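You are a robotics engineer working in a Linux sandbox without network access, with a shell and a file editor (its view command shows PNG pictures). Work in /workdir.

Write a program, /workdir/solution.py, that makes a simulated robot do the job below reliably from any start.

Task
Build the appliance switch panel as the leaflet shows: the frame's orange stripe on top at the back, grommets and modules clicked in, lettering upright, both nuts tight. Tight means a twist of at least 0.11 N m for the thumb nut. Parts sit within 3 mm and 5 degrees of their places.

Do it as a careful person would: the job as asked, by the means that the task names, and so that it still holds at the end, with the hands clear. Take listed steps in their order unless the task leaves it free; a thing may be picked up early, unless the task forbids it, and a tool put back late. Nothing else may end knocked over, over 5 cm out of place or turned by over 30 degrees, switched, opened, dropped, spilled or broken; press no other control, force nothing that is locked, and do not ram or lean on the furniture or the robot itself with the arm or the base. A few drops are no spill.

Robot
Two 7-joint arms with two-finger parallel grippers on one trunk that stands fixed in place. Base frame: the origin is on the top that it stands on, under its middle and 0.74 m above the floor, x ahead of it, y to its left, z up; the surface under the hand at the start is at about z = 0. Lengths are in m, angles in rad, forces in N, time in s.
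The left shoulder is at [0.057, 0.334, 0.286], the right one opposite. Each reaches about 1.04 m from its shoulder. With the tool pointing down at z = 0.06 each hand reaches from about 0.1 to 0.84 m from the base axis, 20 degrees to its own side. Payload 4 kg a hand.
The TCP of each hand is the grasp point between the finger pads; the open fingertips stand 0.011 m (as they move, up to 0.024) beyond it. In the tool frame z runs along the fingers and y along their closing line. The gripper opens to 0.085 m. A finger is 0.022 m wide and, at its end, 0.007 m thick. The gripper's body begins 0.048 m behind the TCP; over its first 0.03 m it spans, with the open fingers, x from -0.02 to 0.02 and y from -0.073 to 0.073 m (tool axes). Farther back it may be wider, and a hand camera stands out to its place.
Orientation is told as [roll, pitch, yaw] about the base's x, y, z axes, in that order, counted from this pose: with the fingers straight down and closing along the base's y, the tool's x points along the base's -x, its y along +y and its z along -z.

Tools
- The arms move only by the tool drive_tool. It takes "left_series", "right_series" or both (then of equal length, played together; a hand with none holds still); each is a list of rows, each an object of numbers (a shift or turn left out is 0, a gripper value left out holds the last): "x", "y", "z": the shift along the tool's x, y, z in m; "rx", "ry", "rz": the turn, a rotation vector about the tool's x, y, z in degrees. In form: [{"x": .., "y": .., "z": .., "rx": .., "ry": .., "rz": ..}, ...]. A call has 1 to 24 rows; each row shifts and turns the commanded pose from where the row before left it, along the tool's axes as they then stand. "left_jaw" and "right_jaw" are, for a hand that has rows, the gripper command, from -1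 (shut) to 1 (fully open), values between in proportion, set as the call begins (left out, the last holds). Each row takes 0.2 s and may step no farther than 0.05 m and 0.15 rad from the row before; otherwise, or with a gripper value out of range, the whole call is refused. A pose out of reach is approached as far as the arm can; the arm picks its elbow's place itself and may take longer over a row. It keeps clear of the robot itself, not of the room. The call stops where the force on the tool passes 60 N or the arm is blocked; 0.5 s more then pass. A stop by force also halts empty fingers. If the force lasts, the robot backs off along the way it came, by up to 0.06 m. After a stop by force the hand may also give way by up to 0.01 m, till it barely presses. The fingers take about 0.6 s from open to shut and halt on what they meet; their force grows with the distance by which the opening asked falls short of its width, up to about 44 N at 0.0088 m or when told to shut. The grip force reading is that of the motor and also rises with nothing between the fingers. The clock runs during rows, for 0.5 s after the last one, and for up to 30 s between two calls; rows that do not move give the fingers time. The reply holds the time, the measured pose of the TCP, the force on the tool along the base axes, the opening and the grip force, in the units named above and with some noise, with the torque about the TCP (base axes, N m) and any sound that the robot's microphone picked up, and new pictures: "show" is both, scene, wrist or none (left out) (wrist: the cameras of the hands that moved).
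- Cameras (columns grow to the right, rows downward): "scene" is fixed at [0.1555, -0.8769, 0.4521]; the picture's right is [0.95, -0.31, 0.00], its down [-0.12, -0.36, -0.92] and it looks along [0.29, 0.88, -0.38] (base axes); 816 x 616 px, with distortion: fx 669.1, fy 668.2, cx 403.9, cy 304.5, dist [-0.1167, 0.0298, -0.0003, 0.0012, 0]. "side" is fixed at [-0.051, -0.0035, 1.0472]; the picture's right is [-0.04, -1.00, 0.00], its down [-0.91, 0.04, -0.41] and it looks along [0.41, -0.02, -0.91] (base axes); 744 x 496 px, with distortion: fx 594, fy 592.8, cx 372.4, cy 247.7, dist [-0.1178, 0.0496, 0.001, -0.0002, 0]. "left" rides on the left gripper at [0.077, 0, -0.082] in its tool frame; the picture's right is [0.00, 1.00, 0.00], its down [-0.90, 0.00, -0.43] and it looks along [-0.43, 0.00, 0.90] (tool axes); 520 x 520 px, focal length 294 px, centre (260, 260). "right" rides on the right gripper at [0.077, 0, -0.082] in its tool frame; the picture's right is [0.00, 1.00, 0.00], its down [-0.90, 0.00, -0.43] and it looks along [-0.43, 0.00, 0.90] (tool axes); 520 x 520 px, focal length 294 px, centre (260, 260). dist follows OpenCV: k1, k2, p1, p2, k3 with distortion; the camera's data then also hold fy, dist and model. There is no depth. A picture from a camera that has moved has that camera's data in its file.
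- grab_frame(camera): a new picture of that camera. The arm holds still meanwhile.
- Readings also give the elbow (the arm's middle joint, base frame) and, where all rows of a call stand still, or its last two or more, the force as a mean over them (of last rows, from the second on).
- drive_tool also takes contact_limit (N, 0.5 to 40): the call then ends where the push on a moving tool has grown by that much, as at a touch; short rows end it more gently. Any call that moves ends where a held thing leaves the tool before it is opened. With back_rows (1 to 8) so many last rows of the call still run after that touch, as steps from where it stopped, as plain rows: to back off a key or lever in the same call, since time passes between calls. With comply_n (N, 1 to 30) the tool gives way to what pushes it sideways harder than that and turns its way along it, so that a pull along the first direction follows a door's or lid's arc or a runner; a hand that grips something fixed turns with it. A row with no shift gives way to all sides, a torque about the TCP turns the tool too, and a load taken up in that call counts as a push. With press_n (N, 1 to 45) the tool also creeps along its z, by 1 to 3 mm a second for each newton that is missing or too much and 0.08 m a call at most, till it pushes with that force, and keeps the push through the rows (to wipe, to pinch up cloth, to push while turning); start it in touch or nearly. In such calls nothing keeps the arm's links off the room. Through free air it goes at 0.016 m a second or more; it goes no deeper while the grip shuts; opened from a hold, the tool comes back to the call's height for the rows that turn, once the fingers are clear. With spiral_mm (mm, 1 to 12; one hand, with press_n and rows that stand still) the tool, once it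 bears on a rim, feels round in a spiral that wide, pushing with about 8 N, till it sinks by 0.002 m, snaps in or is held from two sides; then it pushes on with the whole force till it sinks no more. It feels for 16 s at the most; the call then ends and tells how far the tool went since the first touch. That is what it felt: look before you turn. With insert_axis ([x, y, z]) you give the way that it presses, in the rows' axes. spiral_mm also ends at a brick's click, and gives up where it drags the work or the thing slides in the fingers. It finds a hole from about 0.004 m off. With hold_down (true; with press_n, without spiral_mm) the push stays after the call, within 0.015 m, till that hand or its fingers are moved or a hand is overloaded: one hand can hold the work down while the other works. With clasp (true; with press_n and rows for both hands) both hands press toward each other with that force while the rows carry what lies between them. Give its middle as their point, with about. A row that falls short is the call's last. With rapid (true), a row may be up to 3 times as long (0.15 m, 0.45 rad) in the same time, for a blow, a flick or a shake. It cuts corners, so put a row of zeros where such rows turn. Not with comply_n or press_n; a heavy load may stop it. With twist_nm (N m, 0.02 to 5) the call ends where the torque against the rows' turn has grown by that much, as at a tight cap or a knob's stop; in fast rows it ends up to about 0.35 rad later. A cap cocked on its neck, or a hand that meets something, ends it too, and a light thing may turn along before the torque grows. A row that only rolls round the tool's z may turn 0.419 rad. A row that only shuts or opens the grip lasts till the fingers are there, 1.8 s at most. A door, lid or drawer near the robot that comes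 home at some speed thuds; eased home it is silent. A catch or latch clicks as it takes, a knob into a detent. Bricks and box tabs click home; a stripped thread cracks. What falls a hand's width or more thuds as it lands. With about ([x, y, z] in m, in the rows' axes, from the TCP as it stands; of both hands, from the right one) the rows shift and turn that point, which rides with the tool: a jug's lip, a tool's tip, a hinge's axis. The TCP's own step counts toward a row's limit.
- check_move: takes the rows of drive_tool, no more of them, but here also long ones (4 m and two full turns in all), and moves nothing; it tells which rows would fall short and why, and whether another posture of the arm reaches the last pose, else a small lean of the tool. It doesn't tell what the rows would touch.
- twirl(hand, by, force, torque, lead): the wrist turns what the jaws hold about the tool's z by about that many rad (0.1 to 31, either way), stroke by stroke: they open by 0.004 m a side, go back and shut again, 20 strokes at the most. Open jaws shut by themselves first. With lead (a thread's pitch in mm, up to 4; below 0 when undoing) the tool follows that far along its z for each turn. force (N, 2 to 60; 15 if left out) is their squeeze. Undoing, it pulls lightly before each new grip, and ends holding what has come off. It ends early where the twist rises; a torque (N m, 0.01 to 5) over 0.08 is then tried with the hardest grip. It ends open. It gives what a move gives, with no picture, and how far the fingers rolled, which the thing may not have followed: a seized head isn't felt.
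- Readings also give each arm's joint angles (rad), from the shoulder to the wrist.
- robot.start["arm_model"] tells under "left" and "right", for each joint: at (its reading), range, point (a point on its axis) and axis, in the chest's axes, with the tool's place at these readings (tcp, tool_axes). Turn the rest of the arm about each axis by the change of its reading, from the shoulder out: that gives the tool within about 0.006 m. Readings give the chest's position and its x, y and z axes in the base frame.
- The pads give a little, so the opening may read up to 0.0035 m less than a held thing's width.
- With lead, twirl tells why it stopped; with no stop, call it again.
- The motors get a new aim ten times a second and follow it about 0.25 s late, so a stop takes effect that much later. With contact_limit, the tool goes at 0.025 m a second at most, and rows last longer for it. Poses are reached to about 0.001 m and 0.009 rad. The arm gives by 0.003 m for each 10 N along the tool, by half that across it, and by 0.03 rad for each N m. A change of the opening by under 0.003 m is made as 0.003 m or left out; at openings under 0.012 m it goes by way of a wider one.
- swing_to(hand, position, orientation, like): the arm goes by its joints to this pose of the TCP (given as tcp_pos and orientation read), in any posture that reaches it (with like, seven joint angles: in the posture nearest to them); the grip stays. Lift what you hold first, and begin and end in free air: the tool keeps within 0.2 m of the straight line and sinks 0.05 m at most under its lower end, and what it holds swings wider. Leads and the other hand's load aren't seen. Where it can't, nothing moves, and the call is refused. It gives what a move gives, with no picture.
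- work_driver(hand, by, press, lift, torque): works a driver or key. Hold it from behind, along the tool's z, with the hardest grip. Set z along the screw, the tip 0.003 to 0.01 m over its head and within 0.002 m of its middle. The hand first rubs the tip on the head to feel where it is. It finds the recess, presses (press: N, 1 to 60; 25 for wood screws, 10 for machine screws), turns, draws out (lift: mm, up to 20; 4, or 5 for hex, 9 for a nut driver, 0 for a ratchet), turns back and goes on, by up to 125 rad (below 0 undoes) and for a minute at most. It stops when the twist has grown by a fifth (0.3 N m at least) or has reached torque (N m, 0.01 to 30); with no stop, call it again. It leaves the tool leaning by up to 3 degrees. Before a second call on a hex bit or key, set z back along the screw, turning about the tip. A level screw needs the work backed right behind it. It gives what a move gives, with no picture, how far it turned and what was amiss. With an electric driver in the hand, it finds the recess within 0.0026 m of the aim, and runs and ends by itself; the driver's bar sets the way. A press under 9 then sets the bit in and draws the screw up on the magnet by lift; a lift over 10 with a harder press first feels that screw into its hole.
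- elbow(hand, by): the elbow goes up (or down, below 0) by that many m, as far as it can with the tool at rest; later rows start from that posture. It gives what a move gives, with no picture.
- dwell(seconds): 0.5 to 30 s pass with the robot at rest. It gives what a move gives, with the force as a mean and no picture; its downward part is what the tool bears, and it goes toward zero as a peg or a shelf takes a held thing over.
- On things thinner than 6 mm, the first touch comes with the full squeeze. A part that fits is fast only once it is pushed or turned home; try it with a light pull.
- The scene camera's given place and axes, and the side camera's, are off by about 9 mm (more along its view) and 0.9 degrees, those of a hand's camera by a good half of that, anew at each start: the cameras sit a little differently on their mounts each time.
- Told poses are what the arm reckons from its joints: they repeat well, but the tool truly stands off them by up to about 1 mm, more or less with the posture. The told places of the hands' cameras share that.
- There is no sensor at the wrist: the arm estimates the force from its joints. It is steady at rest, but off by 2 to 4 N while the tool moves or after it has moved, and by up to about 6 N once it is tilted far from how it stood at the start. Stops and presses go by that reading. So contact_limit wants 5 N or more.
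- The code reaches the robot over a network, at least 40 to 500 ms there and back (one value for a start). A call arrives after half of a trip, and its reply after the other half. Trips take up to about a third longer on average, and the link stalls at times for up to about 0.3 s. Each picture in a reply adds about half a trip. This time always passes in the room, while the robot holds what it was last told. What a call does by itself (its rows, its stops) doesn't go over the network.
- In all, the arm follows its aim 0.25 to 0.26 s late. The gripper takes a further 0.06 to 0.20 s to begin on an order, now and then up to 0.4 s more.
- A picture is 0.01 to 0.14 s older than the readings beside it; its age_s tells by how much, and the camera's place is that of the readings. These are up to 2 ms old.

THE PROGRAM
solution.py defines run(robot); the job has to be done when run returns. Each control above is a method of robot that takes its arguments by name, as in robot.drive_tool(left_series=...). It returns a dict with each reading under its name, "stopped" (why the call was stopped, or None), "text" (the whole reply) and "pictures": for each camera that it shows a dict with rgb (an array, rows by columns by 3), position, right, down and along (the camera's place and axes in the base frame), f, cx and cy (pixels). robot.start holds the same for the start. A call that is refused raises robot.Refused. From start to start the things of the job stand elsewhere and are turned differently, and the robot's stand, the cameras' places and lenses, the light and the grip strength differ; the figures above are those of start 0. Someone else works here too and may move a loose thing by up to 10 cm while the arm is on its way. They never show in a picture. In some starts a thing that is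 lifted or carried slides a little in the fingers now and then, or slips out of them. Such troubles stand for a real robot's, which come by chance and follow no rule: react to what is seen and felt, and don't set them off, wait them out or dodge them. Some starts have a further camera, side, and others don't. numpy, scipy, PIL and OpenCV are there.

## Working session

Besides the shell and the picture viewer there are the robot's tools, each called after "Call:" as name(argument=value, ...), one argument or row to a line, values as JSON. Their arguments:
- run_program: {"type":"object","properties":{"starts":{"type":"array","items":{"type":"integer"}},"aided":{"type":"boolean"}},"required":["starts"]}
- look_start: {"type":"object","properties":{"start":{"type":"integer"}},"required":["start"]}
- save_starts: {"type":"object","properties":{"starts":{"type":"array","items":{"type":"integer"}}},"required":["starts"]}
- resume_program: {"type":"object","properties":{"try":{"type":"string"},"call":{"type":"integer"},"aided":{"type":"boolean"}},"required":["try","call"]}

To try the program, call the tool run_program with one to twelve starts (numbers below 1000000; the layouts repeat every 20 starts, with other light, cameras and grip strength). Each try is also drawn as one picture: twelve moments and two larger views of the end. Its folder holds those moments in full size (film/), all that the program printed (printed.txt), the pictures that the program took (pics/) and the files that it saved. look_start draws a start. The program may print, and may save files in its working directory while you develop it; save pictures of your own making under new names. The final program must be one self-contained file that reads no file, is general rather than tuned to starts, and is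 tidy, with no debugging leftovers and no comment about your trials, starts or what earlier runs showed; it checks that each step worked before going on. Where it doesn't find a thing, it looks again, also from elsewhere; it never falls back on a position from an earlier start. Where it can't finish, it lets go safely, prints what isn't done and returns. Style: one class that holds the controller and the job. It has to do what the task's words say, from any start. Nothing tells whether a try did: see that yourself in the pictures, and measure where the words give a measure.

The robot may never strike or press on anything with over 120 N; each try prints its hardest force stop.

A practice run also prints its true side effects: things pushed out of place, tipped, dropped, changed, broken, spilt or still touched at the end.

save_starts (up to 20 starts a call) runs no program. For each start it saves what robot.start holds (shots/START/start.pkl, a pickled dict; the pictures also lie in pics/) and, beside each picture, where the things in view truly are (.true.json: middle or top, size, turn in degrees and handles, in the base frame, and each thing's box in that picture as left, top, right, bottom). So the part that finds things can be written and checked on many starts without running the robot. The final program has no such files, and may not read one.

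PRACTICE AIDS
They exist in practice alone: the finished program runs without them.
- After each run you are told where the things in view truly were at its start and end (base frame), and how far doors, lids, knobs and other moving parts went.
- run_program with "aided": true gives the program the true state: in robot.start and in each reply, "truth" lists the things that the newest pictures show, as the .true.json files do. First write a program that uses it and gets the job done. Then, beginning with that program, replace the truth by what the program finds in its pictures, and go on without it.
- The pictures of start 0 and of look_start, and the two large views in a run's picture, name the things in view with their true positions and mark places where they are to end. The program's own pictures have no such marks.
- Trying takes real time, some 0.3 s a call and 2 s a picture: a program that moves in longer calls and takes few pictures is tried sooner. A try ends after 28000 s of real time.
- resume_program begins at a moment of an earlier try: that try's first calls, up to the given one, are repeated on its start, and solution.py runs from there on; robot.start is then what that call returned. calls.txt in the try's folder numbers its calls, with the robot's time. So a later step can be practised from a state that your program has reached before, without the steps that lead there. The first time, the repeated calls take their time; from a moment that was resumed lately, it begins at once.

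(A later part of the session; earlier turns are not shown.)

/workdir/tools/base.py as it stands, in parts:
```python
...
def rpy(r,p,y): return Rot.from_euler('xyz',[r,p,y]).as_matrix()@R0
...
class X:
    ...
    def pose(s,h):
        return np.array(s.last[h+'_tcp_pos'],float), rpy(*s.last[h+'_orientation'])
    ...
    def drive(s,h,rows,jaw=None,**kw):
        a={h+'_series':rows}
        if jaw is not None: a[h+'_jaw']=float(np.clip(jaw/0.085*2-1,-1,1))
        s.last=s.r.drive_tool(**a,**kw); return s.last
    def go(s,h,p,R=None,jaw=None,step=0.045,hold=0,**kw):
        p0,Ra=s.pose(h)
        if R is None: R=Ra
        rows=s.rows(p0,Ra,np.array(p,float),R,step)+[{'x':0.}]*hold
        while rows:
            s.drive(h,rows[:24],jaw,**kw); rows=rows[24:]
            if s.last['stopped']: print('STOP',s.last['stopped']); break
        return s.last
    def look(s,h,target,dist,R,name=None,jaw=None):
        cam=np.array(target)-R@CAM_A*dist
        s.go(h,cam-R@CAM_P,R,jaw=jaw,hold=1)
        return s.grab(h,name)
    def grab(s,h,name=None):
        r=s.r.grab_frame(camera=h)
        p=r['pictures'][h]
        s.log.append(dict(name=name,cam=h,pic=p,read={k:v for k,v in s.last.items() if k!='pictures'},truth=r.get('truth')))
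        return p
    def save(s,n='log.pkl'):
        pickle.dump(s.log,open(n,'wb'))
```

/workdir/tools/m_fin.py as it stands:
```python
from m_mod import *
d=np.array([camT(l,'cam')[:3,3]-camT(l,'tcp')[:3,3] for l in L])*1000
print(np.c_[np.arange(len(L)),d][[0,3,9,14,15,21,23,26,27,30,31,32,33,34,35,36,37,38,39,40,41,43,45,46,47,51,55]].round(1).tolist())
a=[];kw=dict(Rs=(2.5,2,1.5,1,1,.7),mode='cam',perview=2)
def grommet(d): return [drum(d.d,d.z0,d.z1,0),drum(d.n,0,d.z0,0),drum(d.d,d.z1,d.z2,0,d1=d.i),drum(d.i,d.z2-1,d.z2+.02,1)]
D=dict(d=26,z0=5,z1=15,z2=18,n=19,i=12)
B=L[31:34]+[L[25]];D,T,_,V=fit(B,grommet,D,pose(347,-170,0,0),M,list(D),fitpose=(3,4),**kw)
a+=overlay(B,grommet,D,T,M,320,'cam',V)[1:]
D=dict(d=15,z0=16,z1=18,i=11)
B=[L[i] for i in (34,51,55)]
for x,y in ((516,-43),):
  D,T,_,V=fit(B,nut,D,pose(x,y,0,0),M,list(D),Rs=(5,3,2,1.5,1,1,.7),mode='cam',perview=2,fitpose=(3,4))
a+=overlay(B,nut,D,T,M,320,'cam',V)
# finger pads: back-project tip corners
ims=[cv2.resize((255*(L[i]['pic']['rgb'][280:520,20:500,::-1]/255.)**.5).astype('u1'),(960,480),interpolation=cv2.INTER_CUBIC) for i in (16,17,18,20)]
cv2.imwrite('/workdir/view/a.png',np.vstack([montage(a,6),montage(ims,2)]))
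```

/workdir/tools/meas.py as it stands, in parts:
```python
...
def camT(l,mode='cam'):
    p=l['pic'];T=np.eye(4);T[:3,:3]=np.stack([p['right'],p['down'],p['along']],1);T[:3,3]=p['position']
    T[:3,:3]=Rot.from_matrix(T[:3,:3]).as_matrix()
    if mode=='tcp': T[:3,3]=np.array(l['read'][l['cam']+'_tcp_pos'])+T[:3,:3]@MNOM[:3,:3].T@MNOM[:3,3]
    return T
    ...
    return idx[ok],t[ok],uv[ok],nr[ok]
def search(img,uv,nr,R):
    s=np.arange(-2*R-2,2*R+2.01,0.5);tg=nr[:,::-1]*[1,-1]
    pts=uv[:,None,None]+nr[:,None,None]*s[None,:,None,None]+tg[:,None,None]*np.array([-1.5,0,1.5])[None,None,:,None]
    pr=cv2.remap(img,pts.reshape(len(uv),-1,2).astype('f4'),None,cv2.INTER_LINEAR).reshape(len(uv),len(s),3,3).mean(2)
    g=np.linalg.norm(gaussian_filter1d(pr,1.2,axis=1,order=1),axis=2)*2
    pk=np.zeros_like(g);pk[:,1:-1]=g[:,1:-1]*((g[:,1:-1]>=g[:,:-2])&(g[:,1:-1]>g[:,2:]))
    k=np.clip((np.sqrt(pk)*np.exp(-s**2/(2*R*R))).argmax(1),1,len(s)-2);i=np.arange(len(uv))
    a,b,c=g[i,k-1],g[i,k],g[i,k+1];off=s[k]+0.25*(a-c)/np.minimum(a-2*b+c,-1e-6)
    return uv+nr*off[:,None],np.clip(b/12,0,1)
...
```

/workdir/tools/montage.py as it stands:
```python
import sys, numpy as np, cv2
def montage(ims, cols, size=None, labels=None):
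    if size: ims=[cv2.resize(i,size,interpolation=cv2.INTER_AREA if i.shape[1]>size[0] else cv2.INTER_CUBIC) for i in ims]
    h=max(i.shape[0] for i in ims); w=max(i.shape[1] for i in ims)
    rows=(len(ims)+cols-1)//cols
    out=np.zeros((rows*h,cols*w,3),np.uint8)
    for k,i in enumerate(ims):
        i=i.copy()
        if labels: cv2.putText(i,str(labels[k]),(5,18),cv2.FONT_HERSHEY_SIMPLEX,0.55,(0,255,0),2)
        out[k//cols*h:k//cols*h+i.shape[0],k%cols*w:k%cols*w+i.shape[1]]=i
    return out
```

View /workdir/view/a.png

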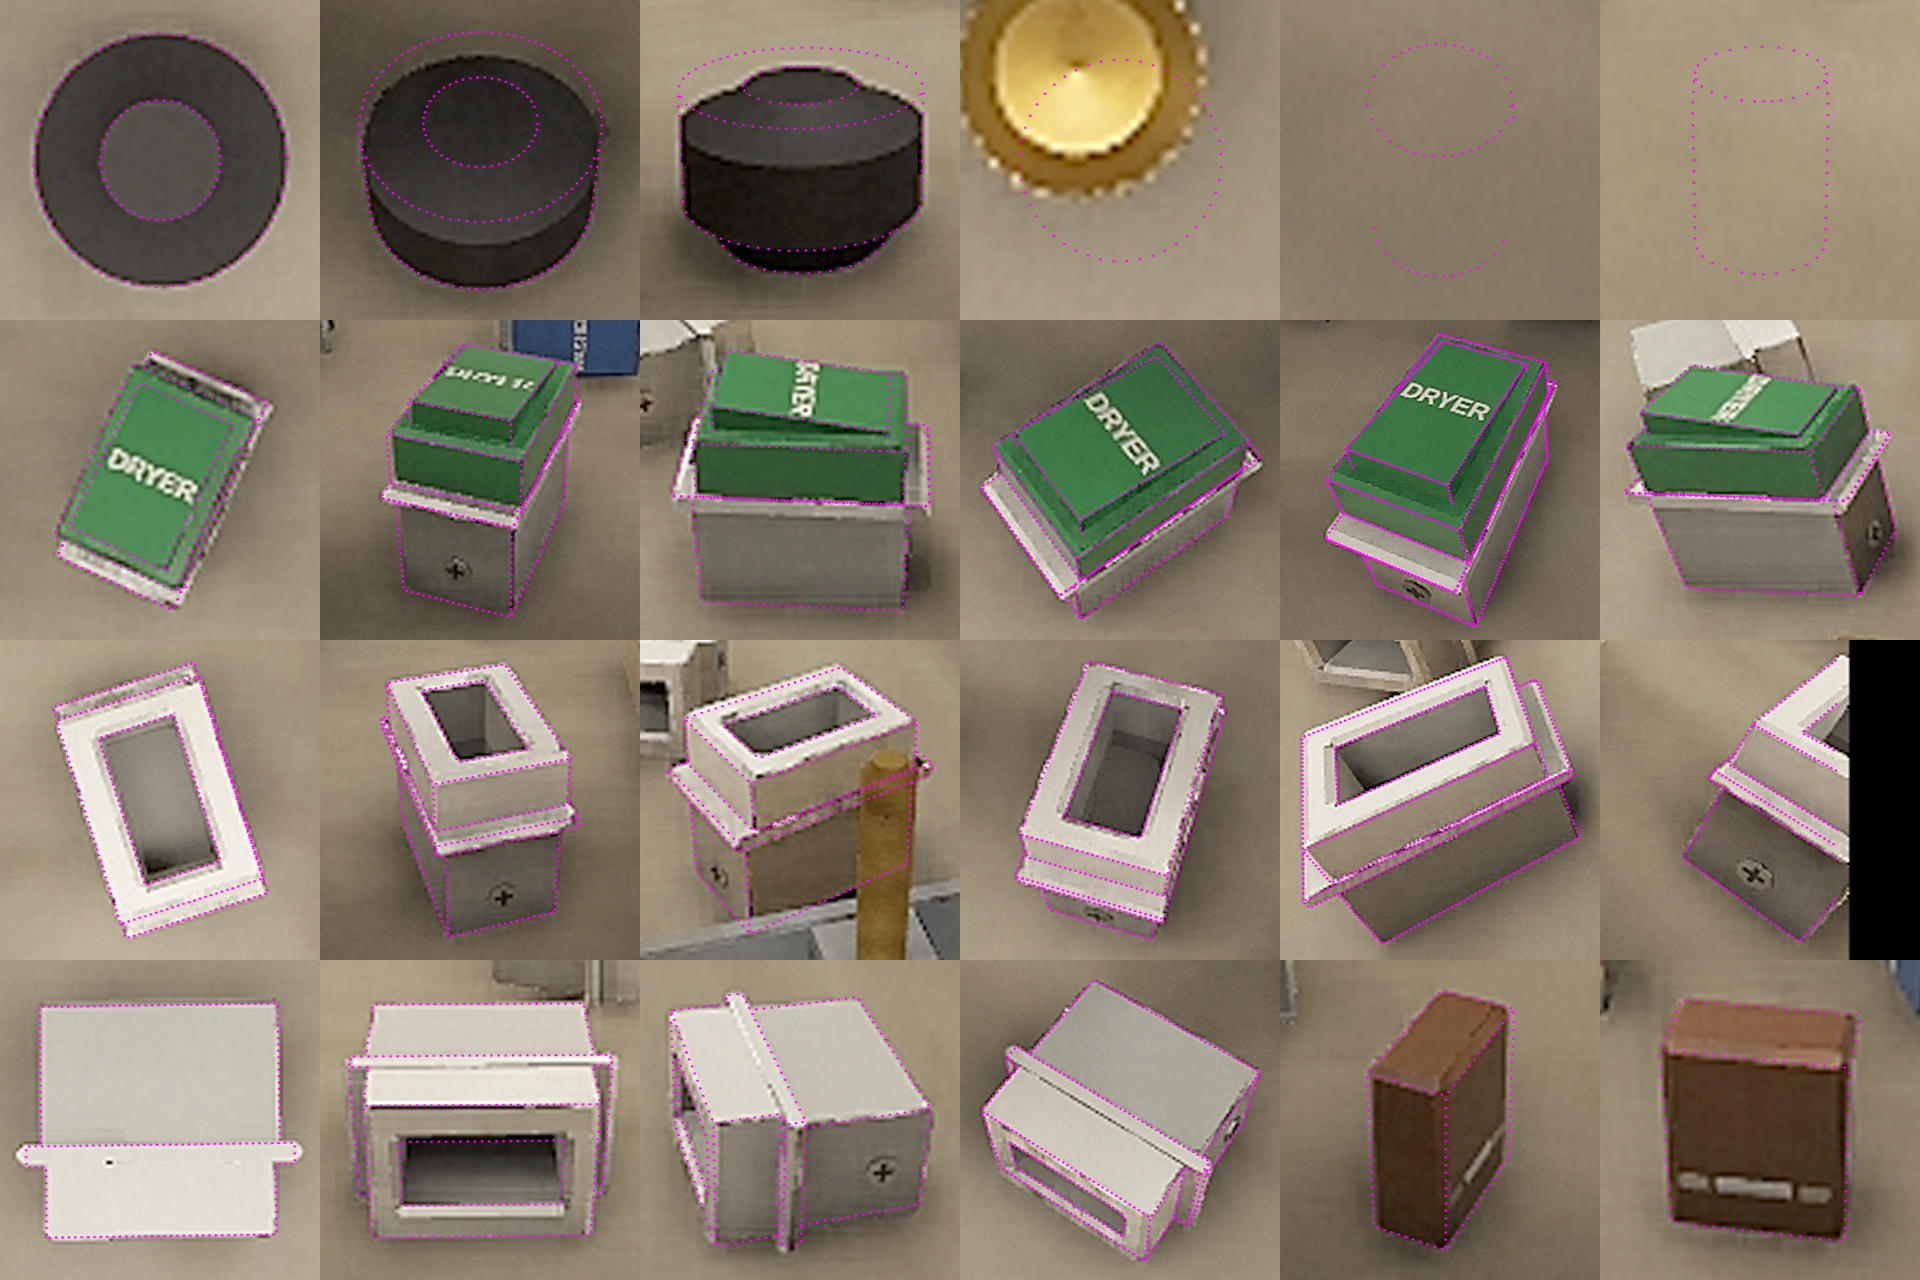

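```bash
cd /workdir/tools; sed -i 's/+\[L\[25\]\]//; s/^print(np.c_.*//' m_fin.py; sed -i 's/^def search(img,uv,nr,R):/def search(img,uv,nr,R):\n    if not len(uv): return uv,np.zeros(0)/' meas.py; python3 m_fin.py
```

```text
med [0.04 0.06 0.06]
{'d': 26.21, 'z0': 4.58, 'z1': 13.64, 'z2': 17.69, 'n': 18.4, 'i': 12.07}
pose [ 346.98 -169.81    0.  ] [0. 0. 0.]
[[-0.17  0.3  -0.75]
 [-0.01 -0.05  0.38]
 [ 0.01 -0.28  0.35]]
med [0.1  0.05  nan]
{'d': 14.7, 'z0': 15.78, 'z1': 18.62, 'i': 9.95}
pose [515.93 -43.34   0.  ] [0. 0. 0.]
[[ 0.   -0.    0.  ]
 [-0.01  0.01  0.  ]
 [ 0.   -0.    0.  ]]
numpy/_core/fromnumeric.py:3860: RuntimeWarning: Mean of empty slice.
  return _methods._mean(a, axis=axis, dtype=dtype,
numpy/_core/_methods.py:144: RuntimeWarning: invalid value encountered in scalar divide
  ret = ret.dtype.type(ret / rcount)
Traceback (most recent call last):
  File "/workdir/tools/m_fin.py", line 13, in <module>
    a+=overlay(B,nut,D,T,M,320,'cam',V)
       ~~~~~~~^^^^^^^^^^^^^^^^^^^^^^^^^
  File "/workdir/tools/meas.py", line 105, in overlay
    c=(uv.max(0)+uv.min(0))/2;k=size/((uv.max(0)-uv.min(0)).max()+2*pad)
       ~~~~~~^^^
ValueError: zero-size array to reduction operation maximum which has no identity
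```

```bash
cd /workdir/tools; sed -i 's/for i in (34,51,55)\]/for i in (34,35,51,52,36)]/; s/((516,-43),)/((517,-44),)/; s/^a+=overlay(B,nut,D,T,M,320,.cam.,V)/a+=overlay(B,nut,D,T,M,320,"cam",V,pad=16)[:4]/' m_fin.py; python3 m_fin.py && echo ok
```

```text
med [0.04 0.06 0.06]
{'d': 26.21, 'z0': 4.58, 'z1': 13.64, 'z2': 17.69, 'n': 18.4, 'i': 12.07}
pose [ 346.98 -169.81    0.  ] [0. 0. 0.]
[[-0.17  0.3  -0.75]
 [-0.01 -0.05  0.38]
 [ 0.01 -0.28  0.35]]
med [0.29 0.07 0.04  nan 0.08]
{'d': 11.96, 'z0': 24.99, 'z1': 16.96, 'i': 13.44}
pose [516.32 -44.43   0.  ] [0. 0. 0.]
[[-0.07  0.06 -0.03  0.    0.06]
 [ 0.26  0.06 -0.08 -0.   -0.04]
 [-0.    0.06 -0.05  0.   -0.02]]
numpy/_core/fromnumeric.py:3860: RuntimeWarning: Mean of empty slice.
  return _methods._mean(a, axis=axis, dtype=dtype,
numpy/_core/_methods.py:144: RuntimeWarning: invalid value encountered in scalar divide
  ret = ret.dtype.type(ret / rcount)
Traceback (most recent call last):
  File "/workdir/tools/m_fin.py", line 13, in <module>
    a+=overlay(B,nut,D,T,M,320,"cam",V,pad=16)[:4]
       ~~~~~~~^^^^^^^^^^^^^^^^^^^^^^^^^^^^^^^^
  File "/workdir/tools/meas.py", line 105, in overlay
    c=(uv.max(0)+uv.min(0))/2;k=size/((uv.max(0)-uv.min(0)).max()+2*pad)
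       ~~~~~~^^^
ValueError: zero-size array to reduction operation maximum which has no identity
```

```bash
cd /workdir/tools; cat > /tmp/t.py <<'E'
import sys; sys.path.insert(0,'/workdir/tools')
from m_mod import *
for i in (34,35,36,49,51,52,53,54,55):
    im=L[i]['pic']['rgb'].astype(float);m=(im[...,2]<0.4*im[...,0])&(im[...,1]>0.55*im[...,0])&(im[...,0]>50)
    n,lab,st,ce=cv2.connectedComponentsWithStats(m.astype('u1'));T=camT(L[i])@M;o=[]
    for s,c in zip(st[1:],ce[1:]):
        d=T[:3,:3]@np.r_[(c-C)/F,1];p=T[:3,3]+d*(0.009-T[2,3])/d[2]
        if 150<s[4]<4000 and 0.45<p[0]<0.59 and abs(p[1])<.1: o.append((p[:2]*1000).round(1))
    print(i,*o)
E
python3 /tmp/t.py
```

```text
34 [455.4 -98.4] [455.4   3.4] [516.9 -43.2]
35 [503.7  27.3] [555.9  24.4]
36 [503.3  23.9] [555.   21.5]
49 [505.   28.4] [557.9  31. ]
51 [504.   28.2] [556.5  25.2]
52 [504.1  27.8] [495.5  99.6] [556.9  24.7]
53 [481.9  89.2] [504.7  28.1] [557.   25.2]
54 [503.1  28.8] [508.9  80.8] [554.3  27. ]
55 [505.   29.2] [454.9  46.6] [557.5  25.1] [484.   99.2]
```

```bash
cd /workdir/tools; sed -i 's/for i in (34,35,51,52,36)\]/for i in (55,51,52,35)]/; s/((517,-44),)/((504,28),)/; s/Rs=(5,3,2,1.5,1,1,.7)/Rs=(3,2,1.5,1,1,.7)/; s/\[:4\]$/[:4]/' m_fin.py; python3 m_fin.py && echo ok
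```

```text
med [0.04 0.06 0.06]
{'d': 26.21, 'z0': 4.58, 'z1': 13.64, 'z2': 17.69, 'n': 18.4, 'i': 12.07}
pose [ 346.98 -169.81    0.  ] [0. 0. 0.]
[[-0.17  0.3  -0.75]
 [-0.01 -0.05  0.38]
 [ 0.01 -0.28  0.35]]
med [0.19 0.09 0.06 0.08]
{'d': 15.11, 'z0': 13.91, 'z1': 16.46, 'i': 10.08}
pose [504.59  27.79   0.  ] [0. 0. 0.]
[[-0.15  0.32  0.03  0.3 ]
 [-0.14 -0.13  0.08 -0.71]
 [-0.29  0.08 -0.01 -0.25]]
ok
```

View /workdir/view/a.png

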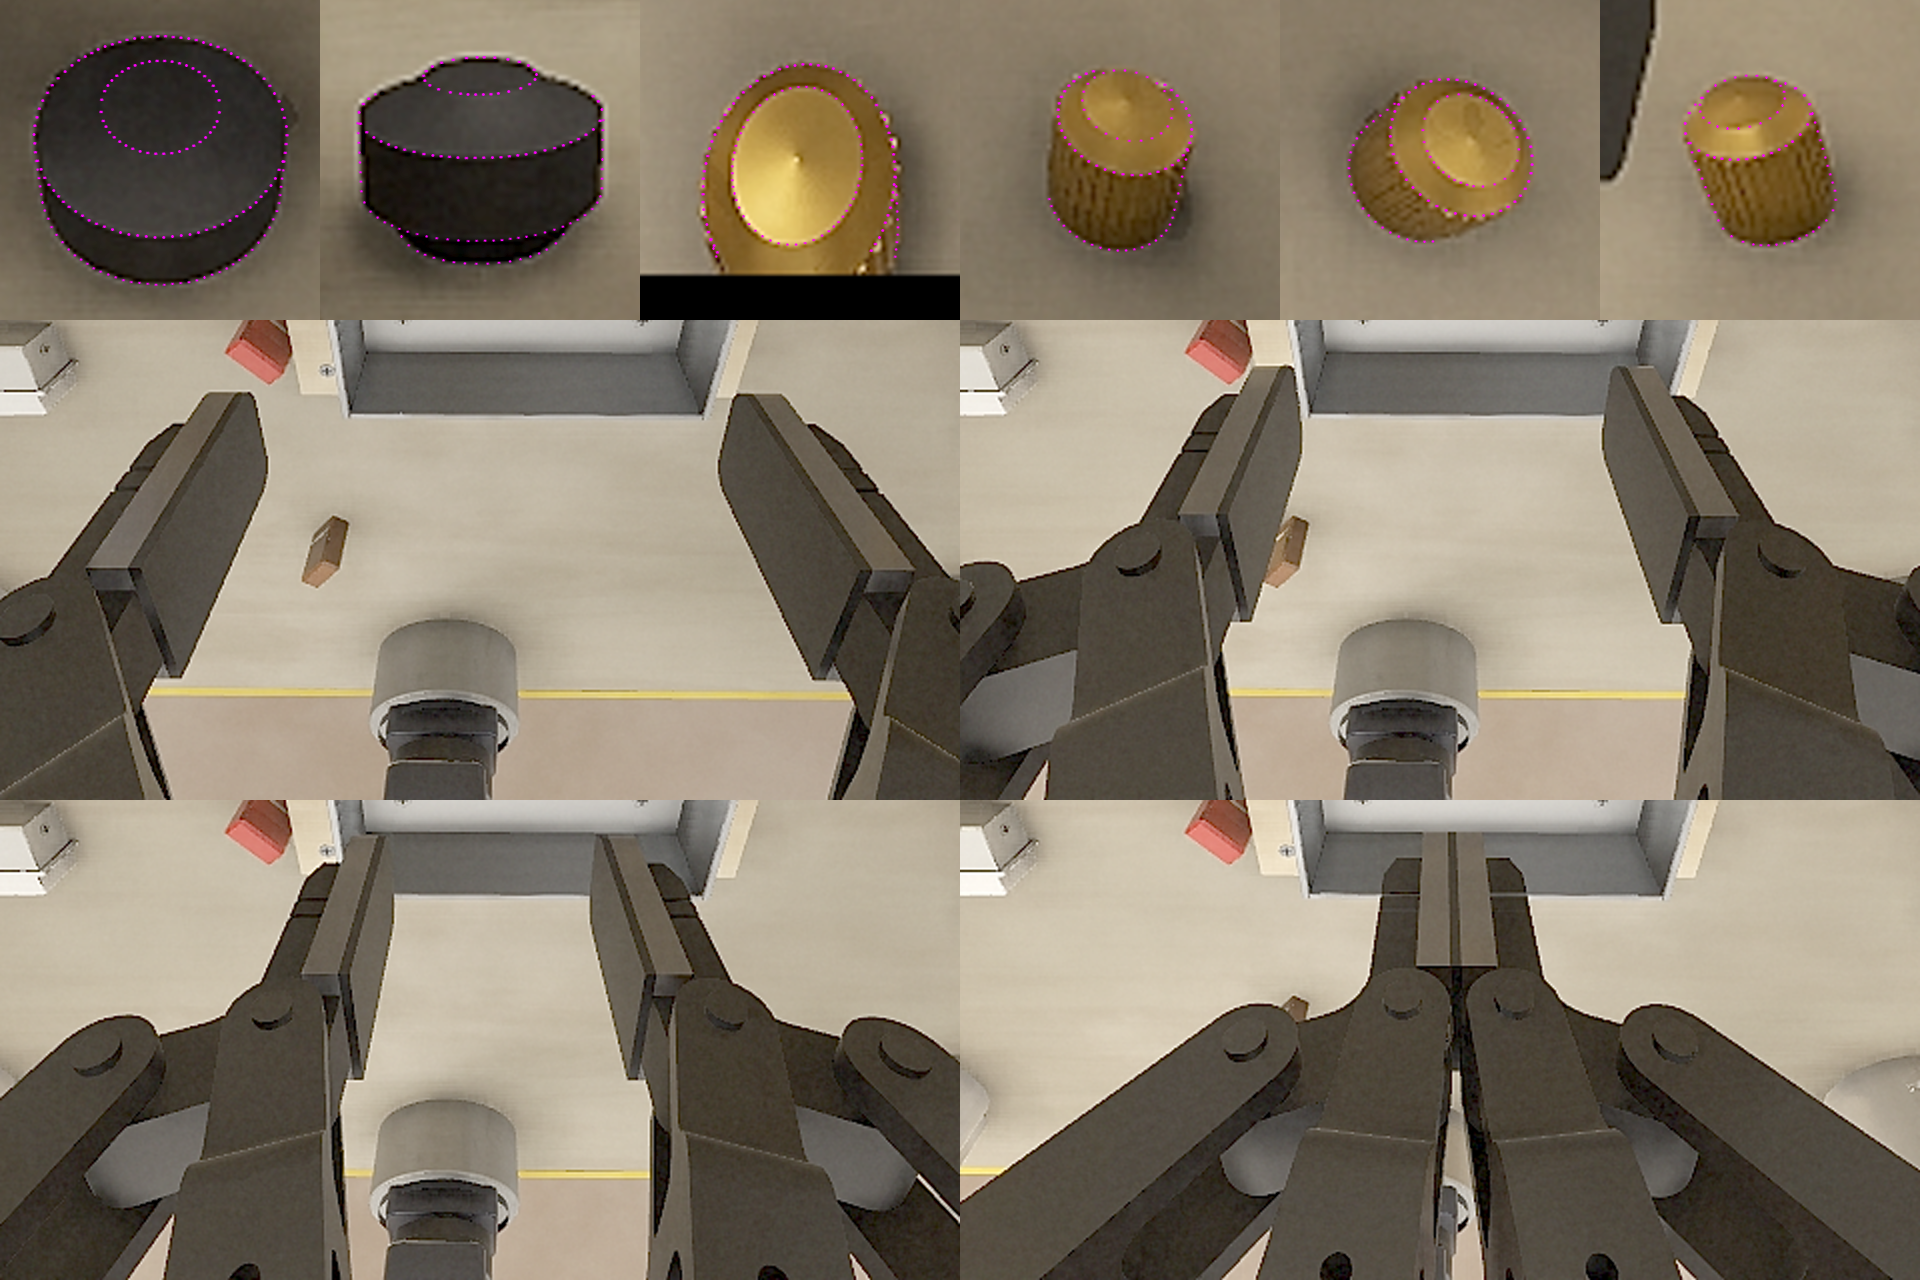

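```bash
cd /workdir; cat >> tools/base.py <<'E'
def tip(w): return 0.011+np.sqrt(0.0575**2-(w/2-0.0056)**2)-0.044
def brief(r,h,tag=''):
    extra=[l for l in r['text'].split('\n') if not l.startswith(('left_','right_','chest','time','left joints','right joints'))]
    print(tag,'t',r['time'],'p',np.round(np.array(r[h+'_tcp_pos'])*1000,1),'o',r[h+'_orientation'],'F',r[h+'_contact_force'],'M',r[h+'_wrist_torque'],'w',r[h+'_gripper_width'],'g',r[h+'_grip_force'],'STOP:%s'%r['stopped'] if r['stopped'] else '',extra,[k for k in r if not k.startswith(('left','right','chest')) and k not in ('stopped','text','time','truth','pictures')])
E
cat > solution.py <<'E'
import sys; sys.path.insert(0,'/workdir/tools')
from base import *
mm=lambda *a:np.array(a)/1000
def run(robot):
    x=X(robot); h='right'; Z={'x':0.}
    x.go('left',[0.25,0.5,0.35])
    B=mm(364.75,-40.25,0)
    def tr(n):
        print('   truth',[(t['centre'],t['yaw'],t['tilt']) for t in robot.grab_frame(camera='side')['truth'] if n in t['name']])
    def pick(p,yaw,w,op):
        R=rpy(0,0,np.radians(yaw)); p=p+[0,0,tip(w)]
        q,_=x.pose(h); x.go(h,[q[0],q[1],0.16])
        x.go(h,[p[0],p[1],0.16],R,jaw=op); x.go(h,p+[0,0,.03],R); x.go(h,p,R,step=0.01); brief(x.last,h,'pre')
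        x.drive(h,[Z]*3,jaw=0); brief(x.last,h,'grip')
        x.go(h,[p[0],p[1],0.16],R,hold=2); brief(x.last,h,'lift'); x.grab(h,'held')
    def over(p,yaw,w,dz):
        R=rpy(0,0,np.radians(yaw)); p=p+[0,0,tip(w)]
        x.go(h,[p[0],p[1],0.16],R); x.go(h,p+[0,0,dz+0.01],R); x.go(h,p+[0,0,dz],R,hold=2); brief(x.last,h,'over'); x.grab(h,'over')
    def push(d,forces):
        x.drive(h,[{'z':d/6}]*6,contact_limit=8); brief(x.last,h,'touch')
        for f in forces:
            x.drive(h,[Z]*6,press_n=f); brief(x.last,h,'press%d'%f)
    def leave(op):
        x.drive(h,[Z]*3,jaw=op); brief(x.last,h,'open'); q,_=x.pose(h); x.go(h,[q[0],q[1],0.16],hold=1); x.grab(h,'after')
    for g,dy in ((mm(348.1,-170.1,6),26),(mm(327.3,-229,6),-26)):
        pick(g,0 if dy<0 else -90,0.026,0.045)
        over(B+mm(0,dy,20.5),-90,0.026,0.010); push(0.014,(10,20,30,40) if dy>0 else (35,)); leave(0.04)
    tr('grommet')
    a=np.radians(-77.64); F=mm(296.7,-343.1,14)+0.026*np.array([np.sin(a),-np.cos(a),0])
    pick(F,12.36,0.055,0.066)
    over(B+mm(-26,0,58),0,0.055,0.03); push(0.036,()); leave(0.066); tr('frame')
    pick(mm(463.6,164.4,25.5),-109.1,0.034,0.052)
    over(B+mm(30.7,-13,68.5),-90,0.034,0.027); push(0.03,(10,20,30,40)); leave(0.044); tr('green')
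    pick(mm(377.2,100.7,25.5),-72.2,0.034,0.052)
    over(B+mm(-30.7,-13,68.5),-90,0.034,0.027); push(0.03,(10,20,30,40)); leave(0.044); tr('fuse mod')
    pick(mm(489.9,93.6,23),65-90,0.012,0.03)
    over(B+mm(-30.7,-13,80),0,0.012,0.027); push(0.03,(10,20,30)); leave(0.022); tr('brown')
    x.look(h,B+[0,0,0.06],0.2,rpy(0,-0.6,0),'side'); x.look(h,B+[0,0,0.06],0.2,rpy(0,-0.6,-1.57),'side')
    x.save()
E
```

```text
(no output)
```

Call:
run_program(
  starts=[0],
  aided=true,
)

```text
start 0: the program ran to its end; ended at 154 s after 116 calls; force stops 0; side effects: none; picture: runs/005_start0/film.png
truly, at the start (base frame, m): grid frame middle [0.297, -0.343, 0.018], turned -78.0 degrees; brown fuse carrier middle [0.148, 0.066, 0.016], turned 52.0 degrees; red fuse carrier middle [0.299, 0.072, 0.016], turned 131.0 degrees; brown fuse carrier middle [0.49, 0.094, 0.016], turned 65.0 degrees; red fuse carrier middle [0.548, 0.296, 0.016], turned -3.0 degrees; brass cover plate middle [0.5, -0.295, 0.017], turned -90.0 degrees; cable grommet middle [0.349, -0.17, 0.009], turned -145.0 degrees; cable grommet middle [0.328, -0.229, 0.009], turned 110.0 degrees; blue rocker module middle [0.545, 0.144, 0.012], turned 5.0 degrees; fuse module middle [0.378, 0.101, 0.018], turned -72.0 degrees; yellow rocker module middle [0.519, 0.397, 0.012], turned 102.0 degrees; fuse module middle [0.354, 0.167, 0.012], turned 67.0 degrees; green rocker module middle [0.464, 0.165, 0.02], turned -109.0 degrees; fuse module middle [0.28, 0.193, 0.012], turned 1.0 degrees; black rocker module middle [0.546, 0.231, 0.012], turned 165.0 degrees; fuse module middle [0.446, 0.231, 0.012], turned -164.0 degrees
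truly, at the end (base frame, m): grid frame middle [0.297, -0.343, 0.018], turned -78.0 degrees; brown fuse carrier middle [0.148, 0.066, 0.016], turned 52.0 degrees; red fuse carrier middle [0.299, 0.072, 0.016], turned 131.0 degrees; brown fuse carrier middle [0.335, -0.052, 0.052], turned 90.0 degrees; red fuse carrier middle [0.548, 0.296, 0.016], turned -3.0 degrees; brass cover plate middle [0.5, -0.295, 0.017], turned -90.0 degrees; cable grommet middle [0.365, -0.014, 0.024], turned -146.0 degrees; cable grommet middle [0.365, -0.066, 0.024], turned 21.0 degrees; blue rocker module middle [0.545, 0.144, 0.012], turned 5.0 degrees; fuse module middle [0.335, -0.052, 0.038], turned -90.0 degrees; yellow rocker module middle [0.519, 0.397, 0.012], turned 102.0 degrees; fuse module middle [0.354, 0.167, 0.012], turned 67.0 degrees; green rocker module middle [0.396, -0.052, 0.04], turned -90.0 degrees; fuse module middle [0.28, 0.193, 0.012], turned 1.0 degrees; black rocker module middle [0.546, 0.231, 0.012], turned 165.0 degrees; fuse module middle [0.446, 0.231, 0.012], turned -164.0 degrees
g 0.1  [] []
grip t 108.4 p [377.5 100.2  48.7] o [0.002, -0.002, -1.262] F [-1.2, 0.0, 0.3] M [0.15, -0.43, -0.04] w 0.034 g 44.3  [] []
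lift t 110.0 p [377.4 100.9 160.5] o [0.002, -0.002, -1.262] F [-1.4, 0.8, -0.7] M [-0.04, -0.46, 0.18] w 0.034 g 44.0  [] []
over t 113.4 p [334.6 -53.7 119.1] o [0.002, -0.002, -1.573] F [-0.4, 0.4, 0.2] M [0.14, -0.15, -0.09] w 0.034 g 44.2  [] []
touch t 115.3 p [335.2 -53.2  89.5] o [0.004, -0.002, -1.573] F [-1.7, 0.6, 0.0] M [0.0, -0.51, 0.05] w 0.034 g 43.8  [] []
press10 t 117.1 p [334.4 -53.9  72.9] o [0.0, 0.0, -1.573] F [-2.4, 0.4, -0.2] M [0.21, -0.13, 0.0] w 0.034 g 43.8  [] []
press20 t 118.9 p [334.3 -53.   68.6] o [0.004, -0.002, -1.573] F [-7.1, -2.1, 18.8] M [0.06, -0.33, -0.08] w 0.034 g 43.8  [] []
press30 t 120.7 p [334.3 -52.8  68.5] o [0.004, -0.004, -1.573] F [-8.5, -2.9, 28.3] M [-0.01, 0.0, -0.11] w 0.034 g 43.7  [] []
press40 t 122.4 p [334.3 -52.6  68.3] o [0.005, -0.005, -1.573] F [-10.1, -5.4, 39.3] M [-0.19, -0.1, -0.06] w 0.034 g 43.6  [] []
open t 124.3 p [334.3 -52.8  68.2] o [0.003, -0.005, -1.571] F [-0.9, 0.5, -0.2] M [0.09, -0.42, 0.07] w 0.0444 g 0.1  [] []
   truth [([0.335, -0.052, 0.038], -90.0, 0), ([0.354, 0.167, 0.012], 67.0, 86), ([0.28, 0.193, 0.012], 1.0, 86), ([0.446, 0.231, 0.012], -164.0, 86)]
pre t 131.4 p [489.   93.5  46.7] o [-0.002, -0.002, -0.44] F [-0.9, 0.8, -1.1] M [0.08, -0.45, 0.01] w 0.0304 g 0.2  [] []
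grip t 133.0 p [489.1  93.3  47.4] o [0.005, 0.0, -0.433] F [-0.4, 0.9, -1.4] M [-0.11, -0.38, -0.02] w 0.012 g 43.9  [] []
lift t 134.6 p [489.8  94.3 160.4] o [0.0, -0.002, -0.444] F [-1.1, 1.0, -0.4] M [-0.09, -0.38, 0.09] w 0.012 g 43.6  [] []
over t 138.4 p [334.4 -53.7 131.9] o [0.0, 0.0, -0.004] F [-0.9, -0.3, 0.1] M [0.2, -0.38, 0.17] w 0.012 g 44.0  [] []
touch t 140.3 p [334.9 -53.  101.5] o [-0.002, 0.001, -0.002] F [-1.0, 1.2, 0.3] M [-0.09, -0.35, 0.09] w 0.012 g 44.1  [] []
press10 t 142.1 p [334.5 -52.9 100.1] o [-0.003, -0.002, -0.004] F [-1.8, -0.4, 9.7] M [-0.2, -0.29, 0.01] w 0.012 g 43.5  [] []
press20 t 143.9 p [334.2 -52.5  82.7] o [-0.002, 0.002, 0.0] F [-4.4, -2.9, 20.5] M [-0.3, -0.02, -0.05] w 0.012 g 43.9  [] []
press30 t 145.6 p [334.2 -52.4  82.6] o [0.003, 0.0, 0.0] F [-5.1, -3.3, 29.4] M [-0.29, 0.0, -0.05] w 0.012 g 44.2  [] []
open t 147.8 p [334.1 -52.1  82.6] o [0.003, -0.002, 0.0] F [-1.1, 0.9, -0.1] M [-0.01, -0.26, -0.01] w 0.0216 g 0.1  [] []
   truth [([0.148, 0.066, 0.016], 52.0, 0), ([0.335, -0.052, 0.052], 90.0, 0)]
```

```bash
cd /workdir; d=$(ls -d runs/* | tail -1); cat $d/printed.txt | cut -c1-330
```

```text
pre t 9.9 p [ 347.6 -169.8   30.4] o [-0.002, -0.002, -1.573] F [-1.1, -0.4, -0.3] M [0.32, -0.41, 0.01] w 0.0452 g 0.1  [] []
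grip t 11.5 p [ 347.7 -169.8   30.6] o [-0.002, -0.002, -1.565] F [-1.2, 0.4, -0.2] M [0.16, -0.45, -0.02] w 0.0256 g 43.7  [] []
lift t 13.1 p [ 347.7 -171.6  159.6] o [0.002, 0.005, -1.574] F [-2.2, -0.1, -0.3] M [0.2, -0.37, 0.02] w 0.0256 g 43.6  [] []
over t 17.1 p [364.3 -14.5  54.5] o [-0.005, -0.001, -1.575] F [-0.4, 0.5, 1.4] M [0.11, -0.31, -0.03] w 0.0256 g 43.9  [] []
touch t 19.2 p [364.9 -14.2  46.7] o [-0.005, -0.001, -1.575] F [-1.4, 1.1, 2.0] M [-0.11, -0.41, -0.11] w 0.0256 g 44.3 STOP:stopped in row 6 (right hand): the force on the tool changed by as much as was asked; the commanded pose now lies on the row's line, as far along as the tool got ["stopped in row 6 (right hand): the force
press10 t 20.9 p [365.3 -14.1  46.6] o [-0.002, 0.002, -1.575] F [-2.0, 0.8, 9.4] M [-0.1, -0.41, -0.11] w 0.0256 g 44.3  [] []
press20 t 22.7 p [365.3 -13.9  46.5] o [-0.002, 0.002, -1.573] F [-4.5, -1.4, 19.9] M [-0.16, -0.37, -0.1] w 0.0256 g 43.7  [] []
press30 t 24.5 p [365.3 -13.8  46.3] o [-0.002, 0.0, -1.573] F [-6.2, -3.5, 28.9] M [-0.2, -0.32, -0.1] w 0.0256 g 43.7  [] []
press40 t 26.3 p [364.7 -14.   45.6] o [0.0, 0.0, -1.573] F [-8.3, -6.6, 41.7] M [-0.13, -0.28, -0.07] w 0.0256 g 43.6  ['heard: snap'] ['heard']
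open t 28.1 p [364.6 -14.1  45.5] o [0.0, 0.0, -1.573] F [-1.0, 0.2, 1.0] M [0.02, -0.46, -0.1] w 0.0404 g 0.0  [] []
pre t 36.0 p [ 327.4 -229.4   29.8] o [0.0, 0.003, -0.007] F [-0.9, -0.1, 0.7] M [-0.02, -0.45, -0.03] w 0.0452 g 0.1  [] []
grip t 37.5 p [ 327.4 -229.4   30.1] o [0.0, 0.003, -0.007] F [-0.7, 0.1, 0.9] M [-0.04, -0.41, -0.02] w 0.026 g 44.1  [] []
lift t 39.1 p [ 327.7 -228.7  160.4] o [0.0, 0.002, 0.002] F [-1.0, 1.0, -0.9] M [-0.16, -0.42, 0.0] w 0.026 g 44.0  [] []
over t 44.7 p [364.9 -66.1  54.7] o [-0.007, 0.0, -1.571] F [-0.8, 0.5, 0.3] M [0.18, -0.41, 0.08] w 0.026 g 43.9  [] []
touch t 46.6 p [365.2 -65.8  46.1] o [-0.005, 0.0, -1.571] F [-2.6, -0.6, 1.8] M [0.16, -0.51, -0.09] w 0.026 g 43.9 STOP:stopped in row 6 (right hand): the force on the tool changed by as much as was asked; the commanded pose now lies on the row's line, as far along as the tool got ["stopped in row 6 (right hand): the force on 
press35 t 48.3 p [364.8 -66.2  44.4] o [-0.003, -0.002, -1.569] F [-9.0, -5.8, 34.5] M [0.08, -0.3, -0.01] w 0.026 g 44.2  ['heard: snap'] ['heard']
open t 50.3 p [364.8 -66.2  44.3] o [-0.005, -0.002, -1.569] F [-1.5, 0.1, -1.1] M [0.2, -0.43, -0.03] w 0.0404 g 0.1  [] []
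   truth [([0.365, -0.014, 0.024], -146.0, 0), ([0.365, -0.066, 0.024], 21.0, 0)]
pre t 59.7 p [ 274.9 -349.2   62.6] o [-0.002, 0.009, 0.217] F [-2.0, 0.4, -0.8] M [0.09, -0.44, 0.1] w 0.0664 g 0.1  ['right hand out of reach, approached as far as the arm can: row 2 (row 2: joint 4 at its end (1 is at the shoulder); short by 0.011 m and 0.017 rad)'] []
grip t 61.5 p [ 274.9 -349.2   62.6] o [-0.002, 0.009, 0.217] F [-2.1, 0.5, -0.9] M [0.08, -0.47, 0.11] w 0.0 g 31.0  [] []
lift t 63.1 p [ 271.1 -348.7  160.5] o [0.003, 0.002, 0.215] F [-2.2, 0.4, -1.0] M [0.05, -0.56, -0.08] w 0.0 g 31.6  [] []
over t 68.8 p [339.3 -39.9 108.2] o [0.002, 0.0, -0.002] F [-1.3, 0.1, 0.0] M [0.03, -0.45, 0.08] w 0.0 g 31.0  [] []
touch t 70.9 p [339.3 -40.1  72.3] o [0.002, 0.0, 0.0] F [-0.9, 2.4, -0.1] M [-0.15, -0.37, 0.09] w 0.0 g 31.4  [] []
open t 72.5 p [339.4 -40.3  72. ] o [0.002, 0.0, 0.0] F [-1.0, 2.4, 0.2] M [-0.16, -0.38, 0.06] w 0.066 g 0.1  [] []
   truth [([0.297, -0.343, 0.018], -78.0, 0)]
pre t 80.6 p [463.9 165.   48.9] o [0.005, 0.0, -1.904] F [-1.7, 1.1, 0.4] M [0.06, -0.42, -0.13] w 0.052 g 0.0  [] []
grip t 82.1 p [464.  164.9  49. ] o [-0.002, 0.002, -1.904] F [-2.2, 1.6, 0.3] M [-0.06, -0.56, -0.03] w 0.034 g 43.6  [] []
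lift t 83.9 p [463.4 163.8 160.1] o [-0.002, 0.002, -1.904] F [-1.4, 0.6, 0.1] M [0.06, -0.4, -0.08] w 0.034 g 43.8  [] []
over t 89.4 p [395.3 -53.8 118.9] o [-0.002, -0.003, -1.572] F [-1.2, 0.8, -1.1] M [0.01, -0.36, 0.15] w 0.034 g 43.6  [] []
touch t 91.3 p [395.4 -53.5  88.2] o [-0.003, -0.003, -1.572] F [-1.8, 0.8, 0.3] M [0.01, -0.58, 0.14] w 0.034 g 43.5  [] []
press10 t 93.0 p [395.6 -53.6  69.2] o [-0.002, -0.005, -1.572] F [-1.1, -0.1, 1.1] M [-0.15, -0.35, 0.11] w 0.034 g 44.5  [] []
press20 t 95.0 p [395.6 -53.   69.2] o [0.0, 0.0, -1.571] F [-4.3, -1.3, 18.6] M [-0.13, -0.42, 0.16] w 0.034 g 43.7  [] []
press30 t 96.8 p [395.7 -52.6  69. ] o [0.002, 0.0, -1.571] F [-5.6, -4.3, 30.2] M [-0.11, -0.15, 0.14] w 0.034 g 44.2  [] []
press40 t 98.5 p [395.8 -52.1  68.6] o [0.003, 0.003, -1.571] F [-6.2, -4.9, 39.2] M [-0.08, 0.15, 0.15] w 0.034 g 44.0  [] []
open t 100.7 p [395.5 -51.8  68.5] o [0.003, 0.003, -1.569] F [-1.2, 0.2, -0.5] M [0.08, -0.33, 0.15] w 0.044 g 0.0  [] []
   truth [([0.396, -0.052, 0.04], -90.0, 0)]
pre t 106.8 p [377.5 100.1  48.6] o [0.002, -0.002, -1.262] F [-1.4, 0.0, 0.0] M [0.15, -0.44, -0.03] w 0.052 g 0.1  [] []
grip t 108.4 p [377.5 100.2  48.7] o [0.002, -0.002, -1.262] F [-1.2, 0.0, 0.3] M [0.15, -0.43, -0.04] w 0.034 g 44.3  [] []
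lift t 110.0 p [377.4 100.9 160.5] o [0.002, -0.002, -1.262] F [-1.4, 0.8, -0.7] M [-0.04, -0.46, 0.18] w 0.034 g 44.0  [] []
over t 113.4 p [334.6 -53.7 119.1] o [0.002, -0.002, -1.573] F [-0.4, 0.4, 0.2] M [0.14, -0.15, -0.09] w 0.034 g 44.2  [] []
touch t 115.3 p [335.2 -53.2  89.5] o [0.004, -0.002, -1.573] F [-1.7, 0.6, 0.0] M [0.0, -0.51, 0.05] w 0.034 g 43.8  [] []
press10 t 117.1 p [334.4 -53.9  72.9] o [0.0, 0.0, -1.573] F [-2.4, 0.4, -0.2] M [0.21, -0.13, 0.0] w 0.034 g 43.8  [] []
press20 t 118.9 p [334.3 -53.   68.6] o [0.004, -0.002, -1.573] F [-7.1, -2.1, 18.8] M [0.06, -0.33, -0.08] w 0.034 g 43.8  [] []
press30 t 120.7 p [334.3 -52.8  68.5] o [0.004, -0.004, -1.573] F [-8.5, -2.9, 28.3] M [-0.01, 0.0, -0.11] w 0.034 g 43.7  [] []
press40 t 122.4 p [334.3 -52.6  68.3] o [0.005, -0.005, -1.573] F [-10.1, -5.4, 39.3] M [-0.19, -0.1, -0.06] w 0.034 g 43.6  [] []
open t 124.3 p [334.3 -52.8  68.2] o [0.003, -0.005, -1.571] F [-0.9, 0.5, -0.2] M [0.09, -0.42, 0.07] w 0.0444 g 0.1  [] []
   truth [([0.335, -0.052, 0.038], -90.0, 0), ([0.354, 0.167, 0.012], 67.0, 86), ([0.28, 0.193, 0.012], 1.0, 86), ([0.446, 0.231, 0.012], -164.0, 86)]
pre t 131.4 p [489.   93.5  46.7] o [-0.002, -0.002, -0.44] F [-0.9, 0.8, -1.1] M [0.08, -0.45, 0.01] w 0.0304 g 0.2  [] []
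grip t 133.0 p [489.1  93.3  47.4] o [0.005, 0.0, -0.433] F [-0.4, 0.9, -1.4] M [-0.11, -0.38, -0.02] w 0.012 g 43.9  [] []
lift t 134.6 p [489.8  94.3 160.4] o [0.0, -0.002, -0.444] F [-1.1, 1.0, -0.4] M [-0.09, -0.38, 0.09] w 0.012 g 43.6  [] []
over t 138.4 p [334.4 -53.7 131.9] o [0.0, 0.0, -0.004] F [-0.9, -0.3, 0.1] M [0.2, -0.38, 0.17] w 0.012 g 44.0  [] []
touch t 140.3 p [334.9 -53.  101.5] o [-0.002, 0.001, -0.002] F [-1.0, 1.2, 0.3] M [-0.09, -0.35, 0.09] w 0.012 g 44.1  [] []
press10 t 142.1 p [334.5 -52.9 100.1] o [-0.003, -0.002, -0.004] F [-1.8, -0.4, 9.7] M [-0.2, -0.29, 0.01] w 0.012 g 43.5  [] []
press20 t 143.9 p [334.2 -52.5  82.7] o [-0.002, 0.002, 0.0] F [-4.4, -2.9, 20.5] M [-0.3, -0.02, -0.05] w 0.012 g 43.9  [] []
press30 t 145.6 p [334.2 -52.4  82.6] o [0.003, 0.0, 0.0] F [-5.1, -3.3, 29.4] M [-0.29, 0.0, -0.05] w 0.012 g 44.2  [] []
open t 147.8 p [334.1 -52.1  82.6] o [0.003, -0.002, 0.0] F [-1.1, 0.9, -0.1] M [-0.01, -0.26, -0.01] w 0.0216 g 0.1  [] []
   truth [([0.148, 0.066, 0.016], 52.0, 0), ([0.335, -0.052, 0.052], 90.0, 0)]
```

```bash
cd /workdir; cat > solution.py <<'E'
import sys; sys.path.insert(0,'/workdir/tools')
from base import *
mm=lambda *a:np.array(a)/1000
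def run(robot):
    x=X(robot); h='right'; Z={'x':0.}
    x.go('left',[0.4,0.2,0.25],rpy(0,0,0),jaw=0.04)
    x.go(h,[0.4,-0.15,0.3],rpy(0,0,1.2)); x.go(h,[0.4,-0.03,0.37],rpy(0,-1.1,1.57),hold=2); x.grab(h,'hand')
    x.go('left',[0.4,0.2,0.25],rpy(0,0,1.57),hold=2); x.grab(h,'hand')
    x.go('left',[0.4,0.2,0.25],rpy(0,0,1.57),hold=4,jaw=0.085); x.grab(h,'hand')
    x.go(h,[0.4,-0.25,0.3],rpy(0,0,0))
    B=mm(364.75,-40.25,0)
    def tr(n):
        print('   truth',[(t['centre'],t['yaw'],t['tilt']) for t in robot.grab_frame(camera='side')['truth'] if n in t['name']])
    # stand up with the left hand
    h='left'; al=np.radians(15)
    R=rpy(0,-al,np.radians(1)); 
    p=mm(280,193,0)+mm(-16.5,0,5)-R[:,2]*tip(0.034)
    x.go(h,[p[0],p[1],0.16],R,jaw=0.056); x.go(h,p-R[:,2]*0.03,R); x.go(h,p,R,step=0.01,hold=1); brief(x.last,h,'pre'); x.grab(h,'pre')
    x.drive(h,[Z]*3,jaw=0); brief(x.last,h,'grip'); x.go(h,[p[0],p[1],0.16],R,hold=2); x.grab(h,'held')
    x.go(h,[0.3,0.3,0.16],rpy(0,0,1.57))
    R2=rpy(0,np.radians(86)-al,1.57)
    rows=x.rows(*x.pose(h),mm(240,80,90),R2,step=1,turn=3); c=robot.check_move(left_series=rows); print(c)
    x.go(h,mm(300,200,160),R2); x.go(h,mm(250,200,70),R2,hold=2); brief(x.last,h,'turned'); x.grab(h,'turned'); x.grab('scene','turned'); tr('fuse mod')
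    q,R3=x.pose(h); x.drive(h,x.rows(q,R3,q-mm(0,0,40),R3,step=0.005),contact_limit=6); brief(x.last,h,'down')
    x.drive(h,[Z]*3,jaw=0.056); q,_=x.pose(h); x.go(h,q+mm(0,0,100)); tr('fuse mod')
    x.go(h,[0.25,0.55,0.3],rpy(0,0,1.57))
    h='right'
    def pick(p,yaw,w,op):
        R=rpy(0,0,np.radians(yaw)); p=p+[0,0,tip(w)]
        q,_=x.pose(h); x.go(h,[q[0],q[1],0.16])
        x.go(h,[p[0],p[1],0.16],R,jaw=op); x.go(h,p+[0,0,.03],R); x.go(h,p,R,step=0.01); brief(x.last,h,'pre')
        x.drive(h,[Z]*3,jaw=0); brief(x.last,h,'grip')
        x.go(h,[p[0],p[1],0.16],R,hold=4); brief(x.last,h,'lift'); x.grab(h,'held')
    def over(p,yaw,w,dz):
        R=rpy(0,0,np.radians(yaw)); p=p+[0,0,tip(w)]
        x.go(h,[p[0],p[1],0.16],R); x.go(h,p+[0,0,dz+0.01],R); x.go(h,p+[0,0,dz],R,hold=2); brief(x.last,h,'over'); x.grab(h,'over')
    def push(d,forces):
        x.drive(h,[{'z':d/6}]*6,contact_limit=8); x.last['stopped']=bool(x.last['stopped']); x.last['text']=''; brief(x.last,h,'touch')
        for f in forces:
            x.drive(h,[Z]*6,press_n=f); brief(x.last,h,'press%d'%f)
    def leave(op):
        x.drive(h,[Z]*3,jaw=op); brief(x.last,h,'open'); q,_=x.pose(h); x.go(h,[q[0],q[1],0.16],hold=1); x.grab(h,'after')
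    a=np.radians(-77.64); F=mm(296.7,-343.1,14)-0.026*np.array([np.sin(a),-np.cos(a),0])
    pick(F,12.36,0.055,0.066)
    over(B+mm(26,0,58),0,0.055,0.03); tr('frame'); push(0.036,()); leave(0.066); tr('frame')
    pick(mm(463.6,164.4,25.5),-109.1+90,0.034,0.052) if 0 else pick(mm(463.6,164.4,25.5),-109.1,0.034,0.052)
    over(B+mm(30.7,-39,68.5),-90,0.034,0.027); push(0.03,(10,20,30,40)); leave(0.044); tr('green')
    pick(mm(377.2,100.7,25.5),-72.2,0.034,0.052)
    over(B+mm(-30.7,-39,68.5),-90,0.034,0.027); push(0.03,(10,20,30,40)); leave(0.044); tr('fuse mod')
    pick(mm(489.9,93.6,23),65-90,0.012,0.03)
    over(B+mm(-30.7,-39,80),0,0.012,0.027); push(0.03,(10,20,30)); leave(0.022); tr('brown')
    x.look(h,B+[0,0,0.07],0.2,rpy(0,-0.6,0),'side'); x.look(h,B+[0,0,0.07],0.2,rpy(0,0,0),'side')
    pick(mm(499.4,-294.8,18),-89.93,0.024,0.04)
    x.grab('scene','cover')
    over(B+mm(0,0,93),-90,0.024,0.0); tr('cover'); leave(0.03); tr('cover')
    x.look(h,B+[0,0,0.07],0.2,rpy(0,-0.6,0),'side'); x.look(h,B+[0,0,0.07],0.2,rpy(0,0,0),'side')
    x.look(h,mm(510,-20,0),0.22,rpy(0,0.3,0),'nut')
    x.save()
E
```

```text
(no output)
```

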